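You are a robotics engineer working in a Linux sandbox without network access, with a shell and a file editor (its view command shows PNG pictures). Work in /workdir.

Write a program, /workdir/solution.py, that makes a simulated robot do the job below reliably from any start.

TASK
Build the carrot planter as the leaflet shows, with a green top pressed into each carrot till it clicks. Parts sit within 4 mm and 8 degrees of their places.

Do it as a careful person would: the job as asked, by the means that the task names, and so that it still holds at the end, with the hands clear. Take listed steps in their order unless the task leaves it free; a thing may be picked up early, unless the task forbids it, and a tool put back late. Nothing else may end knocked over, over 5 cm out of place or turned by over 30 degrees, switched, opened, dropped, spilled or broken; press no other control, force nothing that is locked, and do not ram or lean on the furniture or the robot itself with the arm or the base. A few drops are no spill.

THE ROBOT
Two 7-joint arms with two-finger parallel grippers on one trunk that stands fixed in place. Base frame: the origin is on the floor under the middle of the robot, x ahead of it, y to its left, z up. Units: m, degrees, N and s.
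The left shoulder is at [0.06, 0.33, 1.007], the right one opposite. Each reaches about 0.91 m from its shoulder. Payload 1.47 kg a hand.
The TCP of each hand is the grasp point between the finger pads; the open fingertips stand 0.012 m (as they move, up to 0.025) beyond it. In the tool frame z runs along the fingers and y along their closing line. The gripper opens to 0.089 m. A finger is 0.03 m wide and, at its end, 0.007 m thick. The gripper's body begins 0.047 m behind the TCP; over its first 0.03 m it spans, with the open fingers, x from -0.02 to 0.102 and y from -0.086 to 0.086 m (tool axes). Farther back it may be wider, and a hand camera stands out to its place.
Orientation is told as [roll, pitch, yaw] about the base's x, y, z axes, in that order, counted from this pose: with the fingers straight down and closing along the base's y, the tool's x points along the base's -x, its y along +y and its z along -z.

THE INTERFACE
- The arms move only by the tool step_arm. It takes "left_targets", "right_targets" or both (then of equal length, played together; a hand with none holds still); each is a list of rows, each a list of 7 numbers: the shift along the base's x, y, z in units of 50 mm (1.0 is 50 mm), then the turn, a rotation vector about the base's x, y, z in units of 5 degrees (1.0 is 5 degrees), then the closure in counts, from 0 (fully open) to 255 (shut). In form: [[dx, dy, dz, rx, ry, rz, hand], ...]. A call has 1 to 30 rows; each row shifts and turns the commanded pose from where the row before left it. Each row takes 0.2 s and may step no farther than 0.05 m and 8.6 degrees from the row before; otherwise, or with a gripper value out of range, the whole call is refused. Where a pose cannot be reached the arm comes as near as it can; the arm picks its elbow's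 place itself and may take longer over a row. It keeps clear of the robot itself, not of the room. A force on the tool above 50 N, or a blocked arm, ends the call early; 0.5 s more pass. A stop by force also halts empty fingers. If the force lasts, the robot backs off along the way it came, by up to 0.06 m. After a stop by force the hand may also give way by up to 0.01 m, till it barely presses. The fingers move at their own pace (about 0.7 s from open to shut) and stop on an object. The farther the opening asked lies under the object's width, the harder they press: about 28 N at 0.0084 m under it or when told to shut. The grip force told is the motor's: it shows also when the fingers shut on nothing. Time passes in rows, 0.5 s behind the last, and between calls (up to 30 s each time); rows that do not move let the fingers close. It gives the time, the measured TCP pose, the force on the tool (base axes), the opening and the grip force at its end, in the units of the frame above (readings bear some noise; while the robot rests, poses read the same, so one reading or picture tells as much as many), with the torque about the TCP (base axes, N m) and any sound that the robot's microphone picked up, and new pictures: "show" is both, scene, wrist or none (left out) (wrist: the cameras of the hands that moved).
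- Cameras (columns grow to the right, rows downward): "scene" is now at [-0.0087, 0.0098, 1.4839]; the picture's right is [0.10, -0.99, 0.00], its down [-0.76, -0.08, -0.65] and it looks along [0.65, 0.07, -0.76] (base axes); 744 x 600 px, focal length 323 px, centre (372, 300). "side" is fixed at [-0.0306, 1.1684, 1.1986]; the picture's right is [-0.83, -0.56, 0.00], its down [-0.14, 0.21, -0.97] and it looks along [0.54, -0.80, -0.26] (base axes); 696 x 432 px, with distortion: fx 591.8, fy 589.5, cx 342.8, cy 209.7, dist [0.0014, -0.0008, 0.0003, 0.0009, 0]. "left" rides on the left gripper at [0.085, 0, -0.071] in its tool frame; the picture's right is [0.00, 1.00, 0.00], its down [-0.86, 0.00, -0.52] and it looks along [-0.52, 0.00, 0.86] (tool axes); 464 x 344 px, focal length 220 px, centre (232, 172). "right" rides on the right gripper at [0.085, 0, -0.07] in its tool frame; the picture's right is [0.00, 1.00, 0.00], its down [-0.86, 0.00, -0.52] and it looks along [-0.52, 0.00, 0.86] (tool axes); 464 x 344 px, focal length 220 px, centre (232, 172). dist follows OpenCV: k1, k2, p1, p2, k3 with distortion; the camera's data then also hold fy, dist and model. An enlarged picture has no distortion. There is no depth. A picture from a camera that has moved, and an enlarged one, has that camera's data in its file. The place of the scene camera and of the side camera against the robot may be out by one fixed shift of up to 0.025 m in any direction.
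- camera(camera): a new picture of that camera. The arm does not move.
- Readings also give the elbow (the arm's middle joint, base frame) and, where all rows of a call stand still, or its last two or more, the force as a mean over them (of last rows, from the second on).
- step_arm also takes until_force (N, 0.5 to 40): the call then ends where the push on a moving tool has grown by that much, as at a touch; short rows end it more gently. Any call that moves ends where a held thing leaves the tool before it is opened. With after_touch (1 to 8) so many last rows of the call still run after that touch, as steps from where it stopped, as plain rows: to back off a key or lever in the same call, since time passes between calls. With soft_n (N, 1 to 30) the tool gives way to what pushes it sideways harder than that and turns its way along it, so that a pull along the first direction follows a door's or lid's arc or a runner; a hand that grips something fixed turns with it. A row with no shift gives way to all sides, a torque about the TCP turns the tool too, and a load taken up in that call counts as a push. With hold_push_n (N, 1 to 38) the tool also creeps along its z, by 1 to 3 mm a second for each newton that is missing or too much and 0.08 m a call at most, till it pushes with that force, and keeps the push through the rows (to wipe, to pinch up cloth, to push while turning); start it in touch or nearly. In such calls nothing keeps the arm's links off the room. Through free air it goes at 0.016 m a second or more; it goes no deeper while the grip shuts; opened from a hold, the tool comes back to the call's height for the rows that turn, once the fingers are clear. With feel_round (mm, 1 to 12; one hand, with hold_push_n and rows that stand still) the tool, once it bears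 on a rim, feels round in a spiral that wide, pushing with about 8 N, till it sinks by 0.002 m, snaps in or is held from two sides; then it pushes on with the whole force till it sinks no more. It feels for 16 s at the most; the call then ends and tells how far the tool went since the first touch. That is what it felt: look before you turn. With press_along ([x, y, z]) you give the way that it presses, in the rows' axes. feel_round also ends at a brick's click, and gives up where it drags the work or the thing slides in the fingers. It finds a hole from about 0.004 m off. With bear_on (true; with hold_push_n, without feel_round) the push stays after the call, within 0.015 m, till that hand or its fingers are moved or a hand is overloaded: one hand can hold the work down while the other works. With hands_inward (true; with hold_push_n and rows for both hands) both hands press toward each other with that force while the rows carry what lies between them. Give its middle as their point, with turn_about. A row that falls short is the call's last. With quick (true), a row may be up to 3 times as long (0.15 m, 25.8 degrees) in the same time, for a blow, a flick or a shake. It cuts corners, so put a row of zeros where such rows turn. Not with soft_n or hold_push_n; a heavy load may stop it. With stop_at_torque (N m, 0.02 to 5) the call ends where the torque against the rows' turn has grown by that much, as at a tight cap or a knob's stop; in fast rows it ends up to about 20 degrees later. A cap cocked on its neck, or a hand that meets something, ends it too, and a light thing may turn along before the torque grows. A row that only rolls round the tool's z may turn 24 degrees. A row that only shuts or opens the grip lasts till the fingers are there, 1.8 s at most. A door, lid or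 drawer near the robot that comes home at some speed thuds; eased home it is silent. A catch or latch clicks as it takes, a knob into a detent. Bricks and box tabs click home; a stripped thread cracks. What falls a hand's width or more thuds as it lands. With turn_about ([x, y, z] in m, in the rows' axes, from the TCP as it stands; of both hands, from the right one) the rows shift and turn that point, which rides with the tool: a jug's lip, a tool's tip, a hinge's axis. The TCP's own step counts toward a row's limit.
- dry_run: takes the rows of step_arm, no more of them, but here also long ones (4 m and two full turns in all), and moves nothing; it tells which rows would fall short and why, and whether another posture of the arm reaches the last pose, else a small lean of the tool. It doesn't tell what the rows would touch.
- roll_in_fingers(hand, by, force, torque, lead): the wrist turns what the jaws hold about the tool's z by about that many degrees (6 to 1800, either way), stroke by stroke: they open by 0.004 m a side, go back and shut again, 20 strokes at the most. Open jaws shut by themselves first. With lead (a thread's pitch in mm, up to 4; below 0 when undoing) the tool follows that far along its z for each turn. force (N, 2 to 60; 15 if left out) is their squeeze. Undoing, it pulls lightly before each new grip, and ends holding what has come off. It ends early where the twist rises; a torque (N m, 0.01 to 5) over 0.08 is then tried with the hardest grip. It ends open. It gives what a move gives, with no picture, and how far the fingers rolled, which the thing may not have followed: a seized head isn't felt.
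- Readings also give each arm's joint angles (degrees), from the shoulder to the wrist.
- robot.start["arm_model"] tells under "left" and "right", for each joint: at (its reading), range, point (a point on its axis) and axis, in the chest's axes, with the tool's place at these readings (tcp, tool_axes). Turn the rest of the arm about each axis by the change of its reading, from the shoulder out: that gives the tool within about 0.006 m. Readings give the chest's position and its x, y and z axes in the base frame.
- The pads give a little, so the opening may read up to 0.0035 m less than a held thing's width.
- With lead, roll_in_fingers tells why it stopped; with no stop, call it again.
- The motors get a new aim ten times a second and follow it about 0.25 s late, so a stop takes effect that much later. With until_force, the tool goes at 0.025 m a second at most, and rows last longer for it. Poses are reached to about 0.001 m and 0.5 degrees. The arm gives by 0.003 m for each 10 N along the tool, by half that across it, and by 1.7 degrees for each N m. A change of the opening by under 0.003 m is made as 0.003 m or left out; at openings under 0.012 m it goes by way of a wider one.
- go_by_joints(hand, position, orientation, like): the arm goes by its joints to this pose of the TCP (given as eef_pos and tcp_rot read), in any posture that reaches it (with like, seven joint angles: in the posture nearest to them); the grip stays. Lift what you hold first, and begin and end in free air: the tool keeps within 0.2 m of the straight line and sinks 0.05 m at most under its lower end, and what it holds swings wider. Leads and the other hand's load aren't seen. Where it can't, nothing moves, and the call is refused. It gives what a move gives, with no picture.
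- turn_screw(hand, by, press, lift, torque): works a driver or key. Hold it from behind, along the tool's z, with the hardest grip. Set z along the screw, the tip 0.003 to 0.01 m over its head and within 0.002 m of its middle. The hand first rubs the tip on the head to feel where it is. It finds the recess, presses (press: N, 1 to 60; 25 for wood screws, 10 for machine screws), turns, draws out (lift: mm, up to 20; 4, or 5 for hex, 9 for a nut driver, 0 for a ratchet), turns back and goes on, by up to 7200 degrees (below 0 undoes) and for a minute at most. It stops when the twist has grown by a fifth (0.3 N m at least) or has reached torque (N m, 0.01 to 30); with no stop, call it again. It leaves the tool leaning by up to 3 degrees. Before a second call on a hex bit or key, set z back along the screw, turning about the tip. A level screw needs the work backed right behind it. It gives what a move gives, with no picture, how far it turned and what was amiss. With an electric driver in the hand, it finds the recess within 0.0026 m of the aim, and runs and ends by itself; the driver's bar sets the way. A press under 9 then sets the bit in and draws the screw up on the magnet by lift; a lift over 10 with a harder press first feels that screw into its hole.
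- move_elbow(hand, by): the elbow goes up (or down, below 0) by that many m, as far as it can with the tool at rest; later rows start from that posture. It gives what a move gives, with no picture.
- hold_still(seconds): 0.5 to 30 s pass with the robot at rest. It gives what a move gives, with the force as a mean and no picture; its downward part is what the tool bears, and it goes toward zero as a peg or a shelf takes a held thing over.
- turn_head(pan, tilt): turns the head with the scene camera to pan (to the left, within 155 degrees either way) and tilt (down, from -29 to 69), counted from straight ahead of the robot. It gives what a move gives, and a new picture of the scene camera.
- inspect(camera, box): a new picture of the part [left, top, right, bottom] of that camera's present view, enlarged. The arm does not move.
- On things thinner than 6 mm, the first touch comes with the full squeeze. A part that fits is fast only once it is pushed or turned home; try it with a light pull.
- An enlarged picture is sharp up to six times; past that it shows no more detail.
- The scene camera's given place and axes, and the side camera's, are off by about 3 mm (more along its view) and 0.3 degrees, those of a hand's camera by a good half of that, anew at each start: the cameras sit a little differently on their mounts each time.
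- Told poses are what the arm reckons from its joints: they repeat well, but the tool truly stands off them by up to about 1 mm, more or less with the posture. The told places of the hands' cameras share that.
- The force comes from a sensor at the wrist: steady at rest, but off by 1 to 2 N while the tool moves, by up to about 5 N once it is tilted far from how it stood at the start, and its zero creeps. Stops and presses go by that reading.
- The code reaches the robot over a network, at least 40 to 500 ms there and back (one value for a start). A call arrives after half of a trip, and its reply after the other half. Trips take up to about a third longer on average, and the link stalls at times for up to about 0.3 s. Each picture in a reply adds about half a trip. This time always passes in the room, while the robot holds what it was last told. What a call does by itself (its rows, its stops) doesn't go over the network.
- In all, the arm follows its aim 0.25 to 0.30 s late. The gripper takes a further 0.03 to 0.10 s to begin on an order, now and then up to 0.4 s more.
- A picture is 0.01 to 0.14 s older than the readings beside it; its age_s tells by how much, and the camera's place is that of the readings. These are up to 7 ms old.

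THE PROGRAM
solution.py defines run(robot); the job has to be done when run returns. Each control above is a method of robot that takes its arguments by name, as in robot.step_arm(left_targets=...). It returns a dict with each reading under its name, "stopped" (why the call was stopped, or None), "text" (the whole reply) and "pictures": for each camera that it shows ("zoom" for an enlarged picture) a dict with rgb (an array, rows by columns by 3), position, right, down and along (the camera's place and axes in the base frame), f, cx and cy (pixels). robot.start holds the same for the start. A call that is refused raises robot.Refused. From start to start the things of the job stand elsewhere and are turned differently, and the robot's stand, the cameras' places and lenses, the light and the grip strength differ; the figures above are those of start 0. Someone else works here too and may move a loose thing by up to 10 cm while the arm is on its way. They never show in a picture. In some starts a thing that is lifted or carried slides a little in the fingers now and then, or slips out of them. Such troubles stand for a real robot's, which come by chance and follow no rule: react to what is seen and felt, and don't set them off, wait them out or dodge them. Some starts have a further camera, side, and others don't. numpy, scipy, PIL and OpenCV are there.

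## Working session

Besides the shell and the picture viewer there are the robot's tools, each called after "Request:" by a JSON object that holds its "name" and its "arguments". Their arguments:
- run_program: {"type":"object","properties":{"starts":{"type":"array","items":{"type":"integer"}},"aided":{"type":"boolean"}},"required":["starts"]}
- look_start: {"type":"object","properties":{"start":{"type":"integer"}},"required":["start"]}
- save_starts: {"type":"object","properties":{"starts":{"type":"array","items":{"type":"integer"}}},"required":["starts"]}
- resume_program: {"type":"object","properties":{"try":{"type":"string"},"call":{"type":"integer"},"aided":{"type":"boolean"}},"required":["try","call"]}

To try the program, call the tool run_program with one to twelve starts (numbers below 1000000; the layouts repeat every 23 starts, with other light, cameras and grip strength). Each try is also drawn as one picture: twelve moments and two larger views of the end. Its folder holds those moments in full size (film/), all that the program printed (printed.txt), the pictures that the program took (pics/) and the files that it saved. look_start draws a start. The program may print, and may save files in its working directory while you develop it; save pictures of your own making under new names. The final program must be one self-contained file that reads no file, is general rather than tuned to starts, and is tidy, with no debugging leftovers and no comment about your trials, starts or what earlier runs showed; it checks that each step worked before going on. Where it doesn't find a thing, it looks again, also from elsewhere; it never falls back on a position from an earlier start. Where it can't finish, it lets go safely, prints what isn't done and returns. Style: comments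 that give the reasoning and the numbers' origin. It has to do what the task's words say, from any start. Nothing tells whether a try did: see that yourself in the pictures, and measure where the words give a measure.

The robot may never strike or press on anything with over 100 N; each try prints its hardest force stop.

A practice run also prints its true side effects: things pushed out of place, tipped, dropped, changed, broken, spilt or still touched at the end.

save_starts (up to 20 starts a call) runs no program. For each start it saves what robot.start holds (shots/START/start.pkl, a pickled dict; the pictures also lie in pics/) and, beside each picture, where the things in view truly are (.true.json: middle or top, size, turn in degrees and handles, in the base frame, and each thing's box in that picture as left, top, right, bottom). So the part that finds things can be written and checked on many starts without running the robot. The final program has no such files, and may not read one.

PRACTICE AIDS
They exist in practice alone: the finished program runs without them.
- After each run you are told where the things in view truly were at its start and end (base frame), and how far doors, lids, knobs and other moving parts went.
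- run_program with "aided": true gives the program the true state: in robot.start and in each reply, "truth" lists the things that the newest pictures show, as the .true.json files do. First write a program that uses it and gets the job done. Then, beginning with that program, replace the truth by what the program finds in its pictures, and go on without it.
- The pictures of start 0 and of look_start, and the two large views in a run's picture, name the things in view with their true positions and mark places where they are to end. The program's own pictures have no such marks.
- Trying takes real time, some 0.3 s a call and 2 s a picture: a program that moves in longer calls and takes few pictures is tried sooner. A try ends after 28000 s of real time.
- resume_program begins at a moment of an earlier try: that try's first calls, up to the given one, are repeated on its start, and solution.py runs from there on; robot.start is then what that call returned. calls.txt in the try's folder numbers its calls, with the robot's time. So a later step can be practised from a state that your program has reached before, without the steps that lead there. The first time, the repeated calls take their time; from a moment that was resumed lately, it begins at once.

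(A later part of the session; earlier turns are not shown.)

Request:
{"name": "run_program", "arguments": {"starts": [13,22,36,37,38,39,40,41,42,43,44,45], "aided": true}}

```text
start 13: the program ran to its end; ended at 1223 s after 741 calls; force stops 0; side effects: none; picture: runs/037_start13/film.png
truly, at the start (base frame, m): long side panel middle [0.595, 0.005, 0.775], turned -84.0 degrees; short end panel middle [0.532, 0.25, 0.775], turned -84.0 degrees; long side panel middle [0.549, 0.001, 0.775], turned -84.0 degrees; short end panel middle [0.524, 0.33, 0.775], turned -84.0 degrees; soil board middle [0.485, -0.006, 0.764], turned -84.0 degrees; wooden carrot middle [0.427, 0.322, 0.76], turned -32.0 degrees; wooden carrot middle [0.585, 0.388, 0.76], turned -167.0 degrees; wooden carrot middle [0.455, 0.208, 0.76], turned -33.0 degrees; wooden carrot middle [0.716, 0.434, 0.759], turned -148.0 degrees; wooden carrot middle [0.744, 0.245, 0.76], turned 5.0 degrees; garden sign middle [0.76, -0.27, 0.811], turned -84.0 degrees; carrot top middle [0.723, -0.352, 0.754], turned -40.0 degrees; carrot top middle [0.558, -0.24, 0.754], turned 32.0 degrees; carrot top middle [0.568, -0.304, 0.754], turned -15.0 degrees; carrot top middle [0.604, -0.27, 0.78], turned -84.0 degrees; carrot top middle [0.703, -0.253, 0.754], turned -173.0 degrees
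truly, at the end (base frame, m): long side panel middle [0.71, 0.037, 0.791], turned -84.0 degrees; short end panel middle [0.697, -0.088, 0.791], turned -174.0 degrees; long side panel middle [0.659, 0.032, 0.791], turned -84.0 degrees; short end panel middle [0.672, 0.157, 0.791], turned 6.0 degrees; soil board middle [0.685, 0.034, 0.822], turned -84.0 degrees; wooden carrot middle [0.684, 0.034, 0.806], turned 166.0 degrees; wooden carrot middle [0.689, -0.007, 0.806], turned 105.0 degrees; wooden carrot middle [0.693, -0.05, 0.806], turned 156.0 degrees; wooden carrot middle [0.68, 0.076, 0.806], turned 77.0 degrees; wooden carrot middle [0.676, 0.117, 0.806], turned 45.0 degrees; garden sign middle [0.701, -0.132, 0.827], turned -84.0 degrees; carrot top middle [0.68, 0.076, 0.876], turned 96.0 degrees; carrot top middle [0.693, -0.05, 0.876], turned 96.0 degrees; carrot top middle [0.684, 0.034, 0.876], turned 96.0 degrees; carrot top middle [0.689, -0.008, 0.876], turned -84.0 degrees; carrot top middle [0.676, 0.117, 0.876], turned 96.0 degrees
[ 0.  0. -0.] [-0. -0. -0.] err [ 0.4  -0.85 -1.05] 0
  [741] seen 1v 11/45 top [ 0.3 19.8 98.8] tilt 0.3 share 1.00 moved [-0.   0.  -0.1] [-0.  -0.1  0. ] err [ 0.63 -0.59 -0.97] 0
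  [741] seen 1v 10/45 top [  0.8 -22.1  98.7] tilt 0.4 share 1.00 moved [ 0.  -0.2  0. ] [ 0.1 -0.  -0. ] err [ 0.25 -0.2  -1.01] 0
  [741] seen 1v 17/45 sign [  -1.1 -147.1   15.6] tilt 0.6 share 0.81 moved [ 0.2 -0.3 -0.1] [-0.2 -0.2  0.2] err [-0.47 -0.86 -1.63] 0
The planter is built.
calls 741 real in calls 1219 cpu 95

start 22: the program ran to its end; ended at 1485 s after 1015 calls; force stops 0; side effects: none; picture: runs/037_start22/film.png
truly, at the start (base frame, m): long side panel middle [0.627, -0.07, 0.775], turned -93.0 degrees; short end panel middle [0.604, 0.182, 0.775], turned -93.0 degrees; long side panel middle [0.582, -0.067, 0.775], turned -93.0 degrees; short end panel middle [0.609, 0.262, 0.775], turned -93.0 degrees; soil board middle [0.518, -0.064, 0.764], turned -93.0 degrees; wooden carrot middle [0.51, 0.186, 0.76], turned 41.0 degrees; wooden carrot middle [0.586, 0.125, 0.76], turned -83.0 degrees; wooden carrot middle [0.534, 0.292, 0.76], turned 91.0 degrees; wooden carrot middle [0.668, 0.142, 0.76], turned -121.0 degrees; wooden carrot middle [0.633, 0.318, 0.76], turned -91.0 degrees; garden sign middle [0.748, -0.367, 0.811], turned -93.0 degrees; carrot top middle [0.706, -0.445, 0.754], turned -97.0 degrees; carrot top middle [0.547, -0.37, 0.754], turned 144.0 degrees; carrot top middle [0.808, -0.396, 0.748], turned 103.0 degrees; carrot top middle [0.816, -0.338, 0.749], turned -88.0 degrees; carrot top middle [0.7, -0.381, 0.754], turned -179.0 degrees
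truly, at the end (base frame, m): long side panel middle [0.746, -0.056, 0.791], turned -93.0 degrees; short end panel middle [0.727, 0.067, 0.791], turned 177.0 degrees; long side panel middle [0.695, -0.053, 0.791], turned -93.0 degrees; short end panel middle [0.713, -0.178, 0.791], turned 177.0 degrees; soil board middle [0.721, -0.055, 0.822], turned -93.0 degrees; wooden carrot middle [0.724, -0.013, 0.806], turned 93.0 degrees; wooden carrot middle [0.725, 0.028, 0.806], turned 41.0 degrees; wooden carrot middle [0.719, -0.097, 0.806], turned 87.0 degrees; wooden carrot middle [0.721, -0.055, 0.806], turned 97.0 degrees; wooden carrot middle [0.716, -0.139, 0.806], turned 117.0 degrees; garden sign middle [0.711, -0.222, 0.827], turned -93.0 degrees; carrot top middle [0.726, 0.029, 0.876], turned -93.0 degrees; carrot top middle [0.724, -0.013, 0.876], turned 87.0 degrees; carrot top middle [0.716, -0.139, 0.876], turned 87.0 degrees; carrot top middle [0.719, -0.097, 0.876], turned 86.0 degrees; carrot top middle [0.721, -0.055, 0.876], turned 87.0 degrees
. 0. 0.] [ 0.1 -0.  -0. ] err [-0.46 -0.05 -0.02] 0
  [1015] seen 1v 12/45 top [  0.2 103.9  98.7] tilt 0.3 share 0.93 moved [0.1 0.5 0.2] [-0.1 -0.   0. ] err [-0.9  -0.19 -0.  ] 0
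  [1015] seen 1v 12/45 top [  0.5 -64.1  98.5] tilt 0.2 share 0.93 moved [0.1 0.  0. ] [ 0.1 -0.  -0. ] err [-0.18 -0.06 -0.01] 0
  [1015] seen 1v 12/45 sign [   1.1 -147.5   16.2] tilt 0.5 share 0.86 moved [ 0.2 -0.3 -0.1] [-0.2 -0.2  0. ] err [ 0.32 -0.39  0.18] 0
The planter is built.
calls 1015 real in calls 1355 cpu 192

start 36: the program ran to its end; ended at 1188 s after 733 calls; force stops 0; side effects: none; picture: runs/037_start36/film.png
truly, at the start (base frame, m): long side panel middle [0.595, 0.005, 0.775], turned -84.0 degrees; short end panel middle [0.532, 0.25, 0.775], turned -84.0 degrees; long side panel middle [0.549, 0.001, 0.775], turned -84.0 degrees; short end panel middle [0.524, 0.33, 0.775], turned -84.0 degrees; soil board middle [0.485, -0.006, 0.764], turned -84.0 degrees; wooden carrot middle [0.427, 0.322, 0.76], turned -32.0 degrees; wooden carrot middle [0.585, 0.388, 0.76], turned -167.0 degrees; wooden carrot middle [0.455, 0.208, 0.76], turned -33.0 degrees; wooden carrot middle [0.716, 0.434, 0.759], turned -148.0 degrees; wooden carrot middle [0.744, 0.245, 0.76], turned 5.0 degrees; garden sign middle [0.76, -0.27, 0.811], turned -84.0 degrees; carrot top middle [0.723, -0.352, 0.754], turned -40.0 degrees; carrot top middle [0.558, -0.24, 0.754], turned 32.0 degrees; carrot top middle [0.568, -0.304, 0.754], turned -15.0 degrees; carrot top middle [0.604, -0.27, 0.78], turned -84.0 degrees; carrot top middle [0.703, -0.253, 0.754], turned -173.0 degrees
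truly, at the end (base frame, m): long side panel middle [0.71, 0.036, 0.791], turned -84.0 degrees; short end panel middle [0.696, -0.088, 0.791], turned -174.0 degrees; long side panel middle [0.659, 0.031, 0.791], turned 96.0 degrees; short end panel middle [0.672, 0.157, 0.791], turned 6.0 degrees; soil board middle [0.685, 0.034, 0.822], turned -84.0 degrees; wooden carrot middle [0.684, 0.034, 0.806], turned 1.0 degrees; wooden carrot middle [0.688, -0.008, 0.806], turned 108.0 degrees; wooden carrot middle [0.693, -0.049, 0.806], turned 140.0 degrees; wooden carrot middle [0.68, 0.076, 0.806], turned 76.0 degrees; wooden carrot middle [0.676, 0.118, 0.806], turned 50.0 degrees; garden sign middle [0.7, -0.132, 0.827], turned -84.0 degrees; carrot top middle [0.68, 0.076, 0.876], turned 96.0 degrees; carrot top middle [0.693, -0.049, 0.876], turned 96.0 degrees; carrot top middle [0.684, 0.034, 0.876], turned 96.0 degrees; carrot top middle [0.688, -0.008, 0.876], turned -84.0 degrees; carrot top middle [0.676, 0.118, 0.876], turned 96.0 degrees
97 moved [0.1 0.  0. ] [-0. -0. -0.] err [ 0.83  0.22 -0.51] 0
  [733] seen 1v 10/45 top [ 0.1 19.6 98.8] tilt 0.2 share 1.00 moved [ 0.1 -0.   0.1] [-0. -0.  0.] err [ 0.33 -0.27 -0.33] 0
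  [733] seen 1v 10/45 top [  0.4 -22.2  98.7] tilt 0.6 share 1.00 moved [ 0. -0.  0.] [-0. -0. -0.] err [ 0.61  0.05 -0.41] 0
  [733] seen 1v 16/45 sign [   0.9 -146.9   16.3] tilt 0.8 share 0.93 moved [ 0.3 -0.3  0.1] [-0.3 -0.1  0.2] err [ 0.78  0.19 -0.36] 0
The planter is built.
calls 733 real in calls 1175 cpu 93

start 37: the program ran to its end; ended at 1713 s after 861 calls; force stops 0; side effects: none; picture: runs/037_start37/film.png
truly, at the start (base frame, m): long side panel middle [0.557, -0.007, 0.775], turned -96.0 degrees; short end panel middle [0.543, 0.246, 0.775], turned -96.0 degrees; long side panel middle [0.511, -0.002, 0.775], turned -96.0 degrees; short end panel middle [0.551, 0.326, 0.775], turned -96.0 degrees; soil board middle [0.447, 0.004, 0.764], turned -96.0 degrees; wooden carrot middle [0.692, 0.188, 0.76], turned 75.0 degrees; wooden carrot middle [0.686, 0.157, 0.776], turned -96.0 degrees; wooden carrot middle [0.598, 0.261, 0.76], turned 2.0 degrees; wooden carrot middle [0.475, 0.303, 0.76], turned -15.0 degrees; wooden carrot middle [0.746, 0.448, 0.752], turned -130.0 degrees; garden sign middle [0.665, -0.308, 0.811], turned -96.0 degrees; carrot top middle [0.607, -0.332, 0.754], turned 165.0 degrees; carrot top middle [0.612, -0.25, 0.754], turned 24.0 degrees; carrot top middle [0.727, -0.33, 0.746], turned -168.0 degrees; carrot top middle [0.472, -0.333, 0.754], turned -178.0 degrees; carrot top middle [0.507, -0.338, 0.78], turned -96.0 degrees
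truly, at the end (base frame, m): long side panel middle [0.676, 0.003, 0.791], turned -96.0 degrees; short end panel middle [0.639, -0.118, 0.791], turned -6.0 degrees; long side panel middle [0.625, 0.007, 0.791], turned -96.0 degrees; short end panel middle [0.663, 0.126, 0.791], turned -6.0 degrees; soil board middle [0.651, 0.005, 0.822], turned -96.0 degrees; wooden carrot middle [0.643, -0.079, 0.806], turned 130.0 degrees; wooden carrot middle [0.659, 0.089, 0.806], turned -119.0 degrees; wooden carrot middle [0.647, -0.037, 0.806], turned 4.0 degrees; wooden carrot middle [0.651, 0.004, 0.806], turned 105.0 degrees; wooden carrot middle [0.655, 0.047, 0.806], turned -41.0 degrees; garden sign middle [0.634, -0.162, 0.827], turned -96.0 degrees; carrot top middle [0.643, -0.079, 0.876], turned 85.0 degrees; carrot top middle [0.647, -0.037, 0.876], turned 84.0 degrees; carrot top middle [0.655, 0.047, 0.876], turned 85.0 degrees; carrot top middle [0.659, 0.089, 0.876], turned 85.0 degrees; carrot top middle [0.651, 0.005, 0.876], turned -95.0 degrees
95 moved [0.1 0.2 0.1] [-0. -0. -0.] err [ 0.59 -0.39 -0.22] 0
  [861] seen 1v 12/44 top [ 0.8 62.4 98.7] tilt 0.2 share 1.00 moved [0.  0.4 0.1] [-0.1 -0.   0. ] err [ 0.85 -0.51 -0.07] 0
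  [861] seen 1v 10/44 top [ 0.4 20.  98.9] tilt 0.4 share 0.98 moved [0.1 0.6 0.1] [-0.1 -0.  -0. ] err [ 0.36 -0.65  0.11] 0
  [861] seen 1v 3/43 sign [   0.8 -147.    16.1] tilt 0.6 share 0.87 moved [ 0.3 -0.1 -0.1] [-0.1 -0.2 -0.1] err [ 1.02  0.14 -0.21] 0
The planter is built.
calls 861 real in calls 1546 cpu 152

start 38: the program ran to its end; ended at 1445 s after 946 calls; force stops 0; side effects: none; picture: runs/037_start38/film.png
truly, at the start (base frame, m): long side panel middle [0.527, 0.053, 0.775], turned -94.0 degrees; short end panel middle [0.505, 0.305, 0.775], turned -94.0 degrees; long side panel middle [0.481, 0.056, 0.775], turned -94.0 degrees; short end panel middle [0.51, 0.384, 0.775], turned -94.0 degrees; soil board middle [0.418, 0.06, 0.764], turned -94.0 degrees; wooden carrot middle [0.726, 0.202, 0.752], turned 172.0 degrees; wooden carrot middle [0.514, 0.241, 0.76], turned 56.0 degrees; wooden carrot middle [0.775, 0.39, 0.752], turned -161.0 degrees; wooden carrot middle [0.57, 0.396, 0.76], turned 165.0 degrees; wooden carrot middle [0.396, 0.274, 0.76], turned 99.0 degrees; garden sign middle [0.646, -0.245, 0.811], turned -94.0 degrees; carrot top middle [0.697, -0.246, 0.748], turned -4.0 degrees; carrot top middle [0.595, -0.33, 0.754], turned -157.0 degrees; carrot top middle [0.453, -0.205, 0.754], turned 162.0 degrees; carrot top middle [0.594, -0.278, 0.754], turned 31.0 degrees; carrot top middle [0.601, -0.227, 0.754], turned -24.0 degrees
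truly, at the end (base frame, m): long side panel middle [0.646, 0.065, 0.791], turned -94.0 degrees; short end panel middle [0.613, -0.056, 0.791], turned -4.0 degrees; long side panel middle [0.595, 0.068, 0.791], turned -94.0 degrees; short end panel middle [0.628, 0.189, 0.791], turned -5.0 degrees; soil board middle [0.621, 0.066, 0.822], turned -94.0 degrees; wooden carrot middle [0.626, 0.15, 0.806], turned 148.0 degrees; wooden carrot middle [0.62, 0.066, 0.806], turned 55.0 degrees; wooden carrot middle [0.617, 0.025, 0.806], turned -139.0 degrees; wooden carrot middle [0.623, 0.109, 0.806], turned -26.0 degrees; wooden carrot middle [0.615, -0.018, 0.806], turned 93.0 degrees; garden sign middle [0.61, -0.1, 0.827], turned -94.0 degrees; carrot top middle [0.62, 0.066, 0.876], turned 86.0 degrees; carrot top middle [0.615, -0.018, 0.876], turned 87.0 degrees; carrot top middle [0.617, 0.025, 0.876], turned 87.0 degrees; carrot top middle [0.623, 0.108, 0.876], turned 87.0 degrees; carrot top middle [0.626, 0.15, 0.876], turned 87.0 degrees
oved [0.1 0.  0.1] [-0. -0. -0.] err [-0.58 -0.31  0.81] 0
  [946] seen 1v 15/43 top [-0.1 19.3 98.6] tilt 0.3 share 1.00 moved [-0.1 -0.4 -0.2] [ 0.1 -0.  -0. ] err [ 0.05 -0.26  0.82] 0
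  [946] seen 1v 13/43 top [-0.2 61.7 98.5] tilt 0.2 share 1.00 moved [ 0.1 -0.   0. ] [-0. -0.  0.] err [-0.35 -0.04  0.73] 0
  [946] seen 1v 14/42 sign [   0.8 -147.5   16.2] tilt 0.4 share 0.82 moved [ 0.2 -0.3 -0. ] [-0.1 -0.1 -0. ] err [-0.14 -0.93  0.81] 0
The planter is built.
calls 946 real in calls 1316 cpu 167

start 39: the program ran to its end; ended at 1131 s after 761 calls; force stops 0; side effects: none; picture: runs/037_start39/film.png
truly, at the start (base frame, m): long side panel middle [0.574, 0.03, 0.775], turned -97.0 degrees; short end panel middle [0.565, 0.283, 0.775], turned -97.0 degrees; long side panel middle [0.528, 0.035, 0.775], turned -97.0 degrees; short end panel middle [0.574, 0.362, 0.775], turned -97.0 degrees; soil board middle [0.465, 0.043, 0.764], turned -97.0 degrees; wooden carrot middle [0.529, 0.394, 0.76], turned 162.0 degrees; wooden carrot middle [0.487, 0.204, 0.76], turned -66.0 degrees; wooden carrot middle [0.626, 0.256, 0.76], turned -143.0 degrees; wooden carrot middle [0.645, 0.417, 0.76], turned 132.0 degrees; wooden carrot middle [0.843, 0.422, 0.752], turned -165.0 degrees; garden sign middle [0.677, -0.274, 0.811], turned -97.0 degrees; carrot top middle [0.639, -0.257, 0.754], turned 2.0 degrees; carrot top middle [0.488, -0.202, 0.754], turned 155.0 degrees; carrot top middle [0.719, -0.36, 0.751], turned 102.0 degrees; carrot top middle [0.621, -0.316, 0.754], turned 146.0 degrees; carrot top middle [0.48, -0.326, 0.754], turned -13.0 degrees
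truly, at the end (base frame, m): long side panel middle [0.694, 0.036, 0.791], turned -97.0 degrees; short end panel middle [0.654, -0.083, 0.791], turned -7.0 degrees; long side panel middle [0.642, 0.042, 0.791], turned -97.0 degrees; short end panel middle [0.682, 0.162, 0.791], turned -7.0 degrees; soil board middle [0.668, 0.039, 0.822], turned -96.0 degrees; wooden carrot middle [0.663, -0.003, 0.806], turned 97.0 degrees; wooden carrot middle [0.668, 0.039, 0.806], turned 2.0 degrees; wooden carrot middle [0.658, -0.044, 0.806], turned 154.0 degrees; wooden carrot middle [0.673, 0.081, 0.806], turned 65.0 degrees; wooden carrot middle [0.677, 0.122, 0.806], turned -148.0 degrees; garden sign middle [0.649, -0.126, 0.827], turned -97.0 degrees; carrot top middle [0.673, 0.081, 0.876], turned 83.0 degrees; carrot top middle [0.658, -0.044, 0.876], turned 84.0 degrees; carrot top middle [0.663, -0.003, 0.876], turned 84.0 degrees; carrot top middle [0.677, 0.122, 0.876], turned 84.0 degrees; carrot top middle [0.668, 0.039, 0.876], turned 84.0 degrees
8 moved [ 0. -0.  0.] [ 0. -0. -0.] err [-0.17  1.09 -0.46] 0
  [761] seen 1v 10/44 top [  0.2 -22.7  98.9] tilt 0.3 share 0.97 moved [-0.  -0.  -0.1] [ 0. -0.  0.] err [-0.34  0.91 -0.13] 0
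  [761] seen 1v 11/44 top [ 0.5 19.8 98.4] tilt 0.3 share 1.00 moved [0.  0.1 0. ] [-0. -0. -0.] err [-0.32  1.12 -0.53] 0
  [761] seen 1v 11/42 sign [   1.5 -146.7   16.2] tilt 0.8 share 0.95 moved [ 0.3 -0.   0.1] [-0.  -0.2 -0.1] err [ 0.16  0.65 -0.33] 0
The planter is built.
calls 761 real in calls 1136 cpu 107

start 40: the program ran to its end; ended at 1214 s after 591 calls; force stops 0; side effects: cp carrot2 on the floor; picture: runs/037_start40/film.png
truly, at the start (base frame, m): long side panel middle [0.598, -0.003, 0.775], turned -93.0 degrees; short end panel middle [0.575, 0.249, 0.775], turned -93.0 degrees; long side panel middle [0.552, 0.0, 0.775], turned -93.0 degrees; short end panel middle [0.58, 0.329, 0.775], turned -93.0 degrees; soil board middle [0.488, 0.004, 0.764], turned -93.0 degrees; wooden carrot middle [0.627, 0.378, 0.76], turned 173.0 degrees; wooden carrot middle [0.491, 0.221, 0.76], turned 115.0 degrees; wooden carrot middle [0.727, 0.393, 0.76], turned 90.0 degrees; wooden carrot middle [0.846, 0.33, 0.752], turned 173.0 degrees; wooden carrot middle [0.494, 0.277, 0.76], turned 144.0 degrees; garden sign middle [0.718, -0.301, 0.811], turned -93.0 degrees; carrot top middle [0.668, -0.272, 0.754], turned 33.0 degrees; carrot top middle [0.517, -0.284, 0.754], turned 168.0 degrees; carrot top middle [0.656, -0.379, 0.754], turned 8.0 degrees; carrot top middle [0.782, -0.291, 0.749], turned -75.0 degrees; carrot top middle [0.701, -0.38, 0.754], turned 84.0 degrees
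truly, at the end (base frame, m): long side panel middle [0.717, 0.011, 0.791], turned -93.0 degrees; short end panel middle [0.684, -0.111, 0.791], turned -3.0 degrees; long side panel middle [0.666, 0.012, 0.791], turned 87.0 degrees; short end panel middle [0.699, 0.134, 0.791], turned -3.0 degrees; soil board middle [0.691, 0.012, 0.822], turned 87.0 degrees; wooden carrot middle [0.692, 0.012, 0.806], turned 89.0 degrees; wooden carrot middle [0.689, -0.03, 0.806], turned 128.0 degrees; wooden carrot middle [0.789, 0.731, 0.012], turned -101.0 degrees; wooden carrot middle [0.697, 0.095, 0.806], turned 135.0 degrees; wooden carrot middle [0.694, 0.054, 0.806], turned 20.0 degrees; garden sign middle [0.718, -0.301, 0.811], turned -93.0 degrees; carrot top middle [0.668, -0.272, 0.754], turned 33.0 degrees; carrot top middle [0.517, -0.284, 0.754], turned 168.0 degrees; carrot top middle [0.656, -0.379, 0.754], turned 8.0 degrees; carrot top middle [0.782, -0.291, 0.749], turned -75.0 degrees; carrot top middle [0.701, -0.38, 0.754], turned 84.0 degrees
(most recent call last):
  File "solution.py", line 2273, in run
    else: _run(robot)
          ~~~~^^^^^^^
  File "solution.py", line 2156, in run
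    build(rig)
    ~~~~~^^^^^
  File "solution.py", line 2113, in build
    take_stock(rig, min(setbacks / 3, 1))
    ~~~~~~~~~~^^^^^^^^^^^^^^^^^^^^^^^^^^^
  File "solution.py", line 2286, in take_stock
    if STOCKS[0] > 9: raise RuntimeError("limit")
                      ^^^^^^^^^^^^^^^^^^^^^^^^^^^
RuntimeError: limit

calls 591 real in calls 952 cpu 247

start 41: the program ran to its end; ended at 1240 s after 812 calls; force stops 0; side effects: none; picture: runs/037_start41/film.png
truly, at the start (base frame, m): long side panel middle [0.543, -0.036, 0.775], turned -97.0 degrees; short end panel middle [0.534, 0.217, 0.775], turned -97.0 degrees; long side panel middle [0.497, -0.03, 0.775], turned -97.0 degrees; short end panel middle [0.544, 0.297, 0.775], turned -97.0 degrees; soil board middle [0.434, -0.023, 0.764], turned -97.0 degrees; wooden carrot middle [0.826, 0.253, 0.752], turned 151.0 degrees; wooden carrot middle [0.584, 0.312, 0.76], turned 168.0 degrees; wooden carrot middle [0.498, 0.157, 0.76], turned 29.0 degrees; wooden carrot middle [0.411, 0.199, 0.759], turned -130.0 degrees; wooden carrot middle [0.573, 0.18, 0.76], turned 9.0 degrees; garden sign middle [0.645, -0.34, 0.811], turned -97.0 degrees; carrot top middle [0.595, -0.36, 0.754], turned -35.0 degrees; carrot top middle [0.605, -0.288, 0.754], turned -128.0 degrees; carrot top middle [0.593, -0.423, 0.754], turned 15.0 degrees; carrot top middle [0.704, -0.359, 0.748], turned 58.0 degrees; carrot top middle [0.454, -0.328, 0.754], turned -12.0 degrees
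truly, at the end (base frame, m): long side panel middle [0.611, -0.023, 0.791], turned -97.0 degrees; short end panel middle [0.651, 0.095, 0.791], turned 173.0 degrees; long side panel middle [0.663, -0.029, 0.791], turned 83.0 degrees; short end panel middle [0.623, -0.149, 0.791], turned 173.0 degrees; soil board middle [0.637, -0.026, 0.822], turned 83.0 degrees; wooden carrot middle [0.627, -0.109, 0.806], turned 86.0 degrees; wooden carrot middle [0.642, 0.015, 0.806], turned 105.0 degrees; wooden carrot middle [0.637, -0.027, 0.806], turned 110.0 degrees; wooden carrot middle [0.646, 0.057, 0.806], turned 78.0 degrees; wooden carrot middle [0.633, -0.068, 0.806], turned 57.0 degrees; garden sign middle [0.618, -0.192, 0.827], turned -97.0 degrees; carrot top middle [0.627, -0.109, 0.876], turned 83.0 degrees; carrot top middle [0.633, -0.068, 0.876], turned 83.0 degrees; carrot top middle [0.637, -0.026, 0.876], turned 83.0 degrees; carrot top middle [0.642, 0.015, 0.876], turned 83.0 degrees; carrot top middle [0.646, 0.057, 0.876], turned 83.0 degrees
7 moved [ 0.1 -0.   0.1] [-0. -0. -0.] err [-0.16  0.27  0.15] 0
  [812] seen 1v 13/43 top [ 0.4 19.7 98.5] tilt 0.2 share 1.00 moved [0.1 0.5 0. ] [-0.1 -0.1  0. ] err [ 0.07 -0.48  0.07] 0
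  [812] seen 1v 13/43 top [ -0.2 104.   98.6] tilt 0.2 share 1.00 moved [0.2 0.1 0.2] [-0.1 -0.   0. ] err [0.17 0.35 0.18] 0
  [812] seen 1v 11/43 sign [   2.  -146.8   16.2] tilt 1.0 share 0.88 moved [ 0.2 -0.1 -0.1] [-0.1 -0.2  0. ] err [0.43 0.22 0.23] 0
The planter is built.
calls 812 real in calls 1184 cpu 112

start 42: the program ran to its end; ended at 1197 s after 761 calls; force stops 0; side effects: none; picture: runs/037_start42/film.png
truly, at the start (base frame, m): long side panel middle [0.498, 0.136, 0.775], turned -85.0 degrees; short end panel middle [0.437, 0.382, 0.775], turned -85.0 degrees; long side panel middle [0.452, 0.132, 0.775], turned -85.0 degrees; short end panel middle [0.43, 0.461, 0.775], turned -85.0 degrees; soil board middle [0.388, 0.126, 0.764], turned -85.0 degrees; wooden carrot middle [0.607, 0.392, 0.798], turned -85.0 degrees; wooden carrot middle [0.601, 0.452, 0.798], turned -85.0 degrees; wooden carrot middle [0.33, 0.391, 0.76], turned 18.0 degrees; wooden carrot middle [0.706, 0.359, 0.752], turned 131.0 degrees; wooden carrot middle [0.434, 0.303, 0.76], turned 84.0 degrees; garden sign middle [0.661, -0.14, 0.811], turned -85.0 degrees; carrot top middle [0.48, -0.148, 0.778], turned 180.0 degrees; carrot top middle [0.696, -0.177, 0.752], turned -89.0 degrees; carrot top middle [0.468, -0.191, 0.754], turned -25.0 degrees; carrot top middle [0.65, -0.214, 0.754], turned -17.0 degrees; carrot top middle [0.615, -0.145, 0.754], turned -44.0 degrees
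truly, at the end (base frame, m): long side panel middle [0.614, 0.166, 0.791], turned -85.0 degrees; short end panel middle [0.599, 0.042, 0.791], turned 5.0 degrees; long side panel middle [0.562, 0.162, 0.791], turned -85.0 degrees; short end panel middle [0.576, 0.287, 0.791], turned -175.0 degrees; soil board middle [0.588, 0.164, 0.822], turned 95.0 degrees; wooden carrot middle [0.595, 0.081, 0.806], turned 49.0 degrees; wooden carrot middle [0.592, 0.122, 0.806], turned 70.0 degrees; wooden carrot middle [0.588, 0.165, 0.806], turned -26.0 degrees; wooden carrot middle [0.58, 0.248, 0.806], turned -16.0 degrees; wooden carrot middle [0.584, 0.207, 0.806], turned -2.0 degrees; garden sign middle [0.603, -0.002, 0.827], turned -84.0 degrees; carrot top middle [0.595, 0.081, 0.876], turned 95.0 degrees; carrot top middle [0.584, 0.206, 0.876], turned 95.0 degrees; carrot top middle [0.588, 0.165, 0.876], turned 95.0 degrees; carrot top middle [0.592, 0.123, 0.876], turned 95.0 degrees; carrot top middle [0.58, 0.248, 0.876], turned 95.0 degrees
moved [ 0.1 -0.1  0. ] [-0. -0.  0.] err [-0.04 -0.35  0.69] 0
  [761] seen 1v 14/43 top [ 0.8 62.  98.3] tilt 0.2 share 0.97 moved [-0.  0. -0.] [-0.1 -0.1  0. ] err [0.27 0.44 0.58] 0
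  [761] seen 1v 14/43 top [  0.2 -64.3  98.6] tilt 0.1 share 1.00 moved [ 0.1 -0.1  0.1] [ 0. -0. -0.] err [ 0.01 -0.32  0.93] 0
  [761] seen 1v 9/42 sign [   0.4 -146.8   15.8] tilt 0.3 share 0.86 moved [ 0.3 -0.3  0. ] [-0.2 -0.1  0.1] err [-0.42  0.46  0.57] 0
The planter is built.
calls 761 real in calls 1183 cpu 102

start 43: the program ran to its end; ended at 1401 s after 780 calls; force stops 0; side effects: none; picture: runs/037_start43/film.png
truly, at the start (base frame, m): long side panel middle [0.469, -0.064, 0.775], turned -94.0 degrees; short end panel middle [0.449, 0.188, 0.775], turned -94.0 degrees; long side panel middle [0.423, -0.06, 0.775], turned -94.0 degrees; short end panel middle [0.454, 0.268, 0.775], turned -94.0 degrees; soil board middle [0.359, -0.056, 0.764], turned -94.0 degrees; wooden carrot middle [0.495, 0.145, 0.76], turned -154.0 degrees; wooden carrot middle [0.707, 0.253, 0.752], turned -13.0 degrees; wooden carrot middle [0.42, 0.373, 0.755], turned 129.0 degrees; wooden carrot middle [0.614, 0.377, 0.752], turned 64.0 degrees; wooden carrot middle [0.434, 0.32, 0.76], turned 85.0 degrees; garden sign middle [0.585, -0.363, 0.811], turned -94.0 degrees; carrot top middle [0.538, -0.363, 0.754], turned 128.0 degrees; carrot top middle [0.393, -0.39, 0.754], turned -9.0 degrees; carrot top middle [0.654, -0.393, 0.746], turned -173.0 degrees; carrot top middle [0.616, -0.441, 0.752], turned 85.0 degrees; carrot top middle [0.427, -0.397, 0.78], turned -94.0 degrees
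truly, at the end (base frame, m): long side panel middle [0.588, -0.052, 0.791], turned -94.0 degrees; short end panel middle [0.571, 0.073, 0.791], turned 176.0 degrees; long side panel middle [0.537, -0.049, 0.791], turned 86.0 degrees; short end panel middle [0.554, -0.173, 0.791], turned 176.0 degrees; soil board middle [0.563, -0.049, 0.822], turned 86.0 degrees; wooden carrot middle [0.559, -0.092, 0.806], turned 78.0 degrees; wooden carrot middle [0.565, -0.008, 0.806], turned -84.0 degrees; wooden carrot middle [0.568, 0.034, 0.806], turned -13.0 degrees; wooden carrot middle [0.562, -0.05, 0.806], turned 176.0 degrees; wooden carrot middle [0.557, -0.133, 0.806], turned 132.0 degrees; garden sign middle [0.551, -0.217, 0.827], turned -94.0 degrees; carrot top middle [0.557, -0.133, 0.876], turned 86.0 degrees; carrot top middle [0.559, -0.092, 0.876], turned 86.0 degrees; carrot top middle [0.562, -0.05, 0.876], turned 86.0 degrees; carrot top middle [0.568, 0.034, 0.876], turned 86.0 degrees; carrot top middle [0.565, -0.008, 0.876], turned 86.0 degrees
0 moved [0.2 0.1 0.1] [-0. -0. -0.] err [-0.07  0.34  0.25] 0
  [780] seen 1v 14/42 top [  0.  104.2  98.7] tilt 0.3 share 1.00 moved [0.1 0.9 0.2] [-0.3 -0.   0. ] err [-0.28 -0.05  0.49] 1
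  [780] seen 1v 13/42 top [ 0.7 62.  98.6] tilt 0.2 share 1.00 moved [0.2 0.1 0.1] [-0. -0.  0.] err [ 0.41 -0.3   0.31] 0
  [780] seen 1v 10/42 sign [   1.4 -147.3   16. ] tilt 0.6 share 0.96 moved [ 0.1 -0.1 -0. ] [-0.  -0.  -0.1] err [-0.32 -0.1   0.19] 0
The planter is built.
calls 780 real in calls 1314 cpu 105

start 44: the program ran to its end; ended at 1243 s after 810 calls; force stops 0; side effects: none; picture: runs/037_start44/film.png
truly, at the start (base frame, m): long side panel middle [0.536, -0.036, 0.775], turned -88.0 degrees; short end panel middle [0.488, 0.212, 0.775], turned -88.0 degrees; long side panel middle [0.49, -0.038, 0.775], turned -88.0 degrees; short end panel middle [0.485, 0.292, 0.775], turned -88.0 degrees; soil board middle [0.426, -0.04, 0.764], turned -88.0 degrees; wooden carrot middle [0.514, 0.132, 0.76], turned -97.0 degrees; wooden carrot middle [0.472, 0.345, 0.76], turned -104.0 degrees; wooden carrot middle [0.528, 0.46, 0.752], turned -42.0 degrees; wooden carrot middle [0.388, 0.175, 0.76], turned 155.0 degrees; wooden carrot middle [0.423, 0.274, 0.76], turned -173.0 degrees; garden sign middle [0.685, -0.32, 0.811], turned -88.0 degrees; carrot top middle [0.64, -0.314, 0.754], turned -54.0 degrees; carrot top middle [0.755, -0.27, 0.746], turned 16.0 degrees; carrot top middle [0.72, -0.34, 0.754], turned 167.0 degrees; carrot top middle [0.637, -0.386, 0.754], turned -4.0 degrees; carrot top middle [0.483, -0.293, 0.754], turned 156.0 degrees
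truly, at the end (base frame, m): long side panel middle [0.652, -0.011, 0.791], turned 92.0 degrees; short end panel middle [0.63, -0.135, 0.791], turned -178.0 degrees; long side panel middle [0.6, -0.014, 0.791], turned -88.0 degrees; short end panel middle [0.621, 0.11, 0.791], turned 2.0 degrees; soil board middle [0.627, -0.013, 0.822], turned 92.0 degrees; wooden carrot middle [0.625, 0.029, 0.806], turned -16.0 degrees; wooden carrot middle [0.63, -0.097, 0.806], turned 87.0 degrees; wooden carrot middle [0.626, -0.013, 0.806], turned -59.0 degrees; wooden carrot middle [0.628, -0.055, 0.806], turned 13.0 degrees; wooden carrot middle [0.623, 0.071, 0.806], turned -2.0 degrees; garden sign middle [0.632, -0.18, 0.827], turned -88.0 degrees; carrot top middle [0.63, -0.097, 0.876], turned 92.0 degrees; carrot top middle [0.626, -0.013, 0.876], turned 92.0 degrees; carrot top middle [0.623, 0.071, 0.876], turned 92.0 degrees; carrot top middle [0.625, 0.029, 0.876], turned 92.0 degrees; carrot top middle [0.628, -0.055, 0.876], turned 92.0 degrees
 0.90 moved [-0. -0. -0.] [-0. -0.  0.] err [-0.02  0.67  0.82] 0
  [810] seen 1v 11/44 top [ 0.5 62.  98.6] tilt 0.4 share 0.98 moved [0.1 0.1 0. ] [-0. -0. -0.] err [-0.    0.81  0.51] 0
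  [810] seen 1v 13/44 top [  0.  103.9  98.9] tilt 0.2 share 0.98 moved [0.3 0.3 0.3] [-0.1  0.   0. ] err [-0.02  0.68  0.76] 1
  [810] seen 1v 6/43 sign [   1.6 -147.7   15.8] tilt 0.8 share 0.88 moved [ 0.2 -0.1 -0. ] [-0.  -0.1  0.1] err [1.5  0.44 0.  ] 0
The planter is built.
calls 810 real in calls 1205 cpu 110

start 45: the program ran to its end; ended at 1266 s after 749 calls; force stops 0; side effects: none; picture: runs/037_start45/film.png
truly, at the start (base frame, m): long side panel middle [0.627, -0.07, 0.775], turned -93.0 degrees; short end panel middle [0.604, 0.182, 0.775], turned -93.0 degrees; long side panel middle [0.582, -0.067, 0.775], turned -93.0 degrees; short end panel middle [0.609, 0.262, 0.775], turned -93.0 degrees; soil board middle [0.518, -0.064, 0.764], turned -93.0 degrees; wooden carrot middle [0.51, 0.186, 0.76], turned 41.0 degrees; wooden carrot middle [0.586, 0.125, 0.76], turned -83.0 degrees; wooden carrot middle [0.534, 0.292, 0.76], turned 91.0 degrees; wooden carrot middle [0.668, 0.142, 0.76], turned -121.0 degrees; wooden carrot middle [0.633, 0.318, 0.76], turned -91.0 degrees; garden sign middle [0.748, -0.367, 0.811], turned -93.0 degrees; carrot top middle [0.706, -0.445, 0.754], turned -97.0 degrees; carrot top middle [0.547, -0.37, 0.754], turned 144.0 degrees; carrot top middle [0.808, -0.396, 0.748], turned 103.0 degrees; carrot top middle [0.816, -0.338, 0.749], turned -88.0 degrees; carrot top middle [0.7, -0.381, 0.754], turned -179.0 degrees
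truly, at the end (base frame, m): long side panel middle [0.746, -0.057, 0.791], turned -93.0 degrees; short end panel middle [0.728, 0.068, 0.791], turned -3.0 degrees; long side panel middle [0.695, -0.054, 0.791], turned -93.0 degrees; short end panel middle [0.713, -0.178, 0.791], turned 177.0 degrees; soil board middle [0.721, -0.055, 0.822], turned -93.0 degrees; wooden carrot middle [0.725, 0.029, 0.806], turned 30.0 degrees; wooden carrot middle [0.72, -0.055, 0.806], turned 160.0 degrees; wooden carrot middle [0.718, -0.097, 0.806], turned 93.0 degrees; wooden carrot middle [0.722, -0.013, 0.806], turned 81.0 degrees; wooden carrot middle [0.716, -0.139, 0.806], turned 120.0 degrees; garden sign middle [0.711, -0.222, 0.827], turned -93.0 degrees; carrot top middle [0.723, -0.013, 0.876], turned 87.0 degrees; carrot top middle [0.725, 0.029, 0.876], turned 87.0 degrees; carrot top middle [0.716, -0.139, 0.876], turned 87.0 degrees; carrot top middle [0.718, -0.097, 0.876], turned 87.0 degrees; carrot top middle [0.72, -0.055, 0.876], turned 87.0 degrees
oved [ 0.1 -0.   0.1] [ 0. -0. -0.] err [ 0.76 -0.58  0.52] 0
  [749] seen 1v 11/45 top [  0.6 -64.   98.8] tilt 0.3 share 0.88 moved [ 0. -0.  0.] [-0. -0.  0.] err [ 0.39 -0.8   0.54] 0
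  [749] seen 1v 12/45 top [  0.1 -22.   98.6] tilt 0.3 share 0.89 moved [0.2 0.1 0.2] [ 0. -0. -0.] err [ 0.37 -0.62  0.38] 0
  [749] seen 1v 11/46 sign [   0.2 -146.9   16.2] tilt 0.1 share 0.83 moved [ 0.3 -0.2 -0.2] [-0.1 -0.3  0.1] err [ 0.27 -0.45  0.55] 0
The planter is built.
calls 749 real in calls 1278 cpu 106
```

```bash
cd /workdir && ls
```

```text
build.sh
dev
final.sh
pics
runs
shots
show.sh
solution.py
src
start0
```

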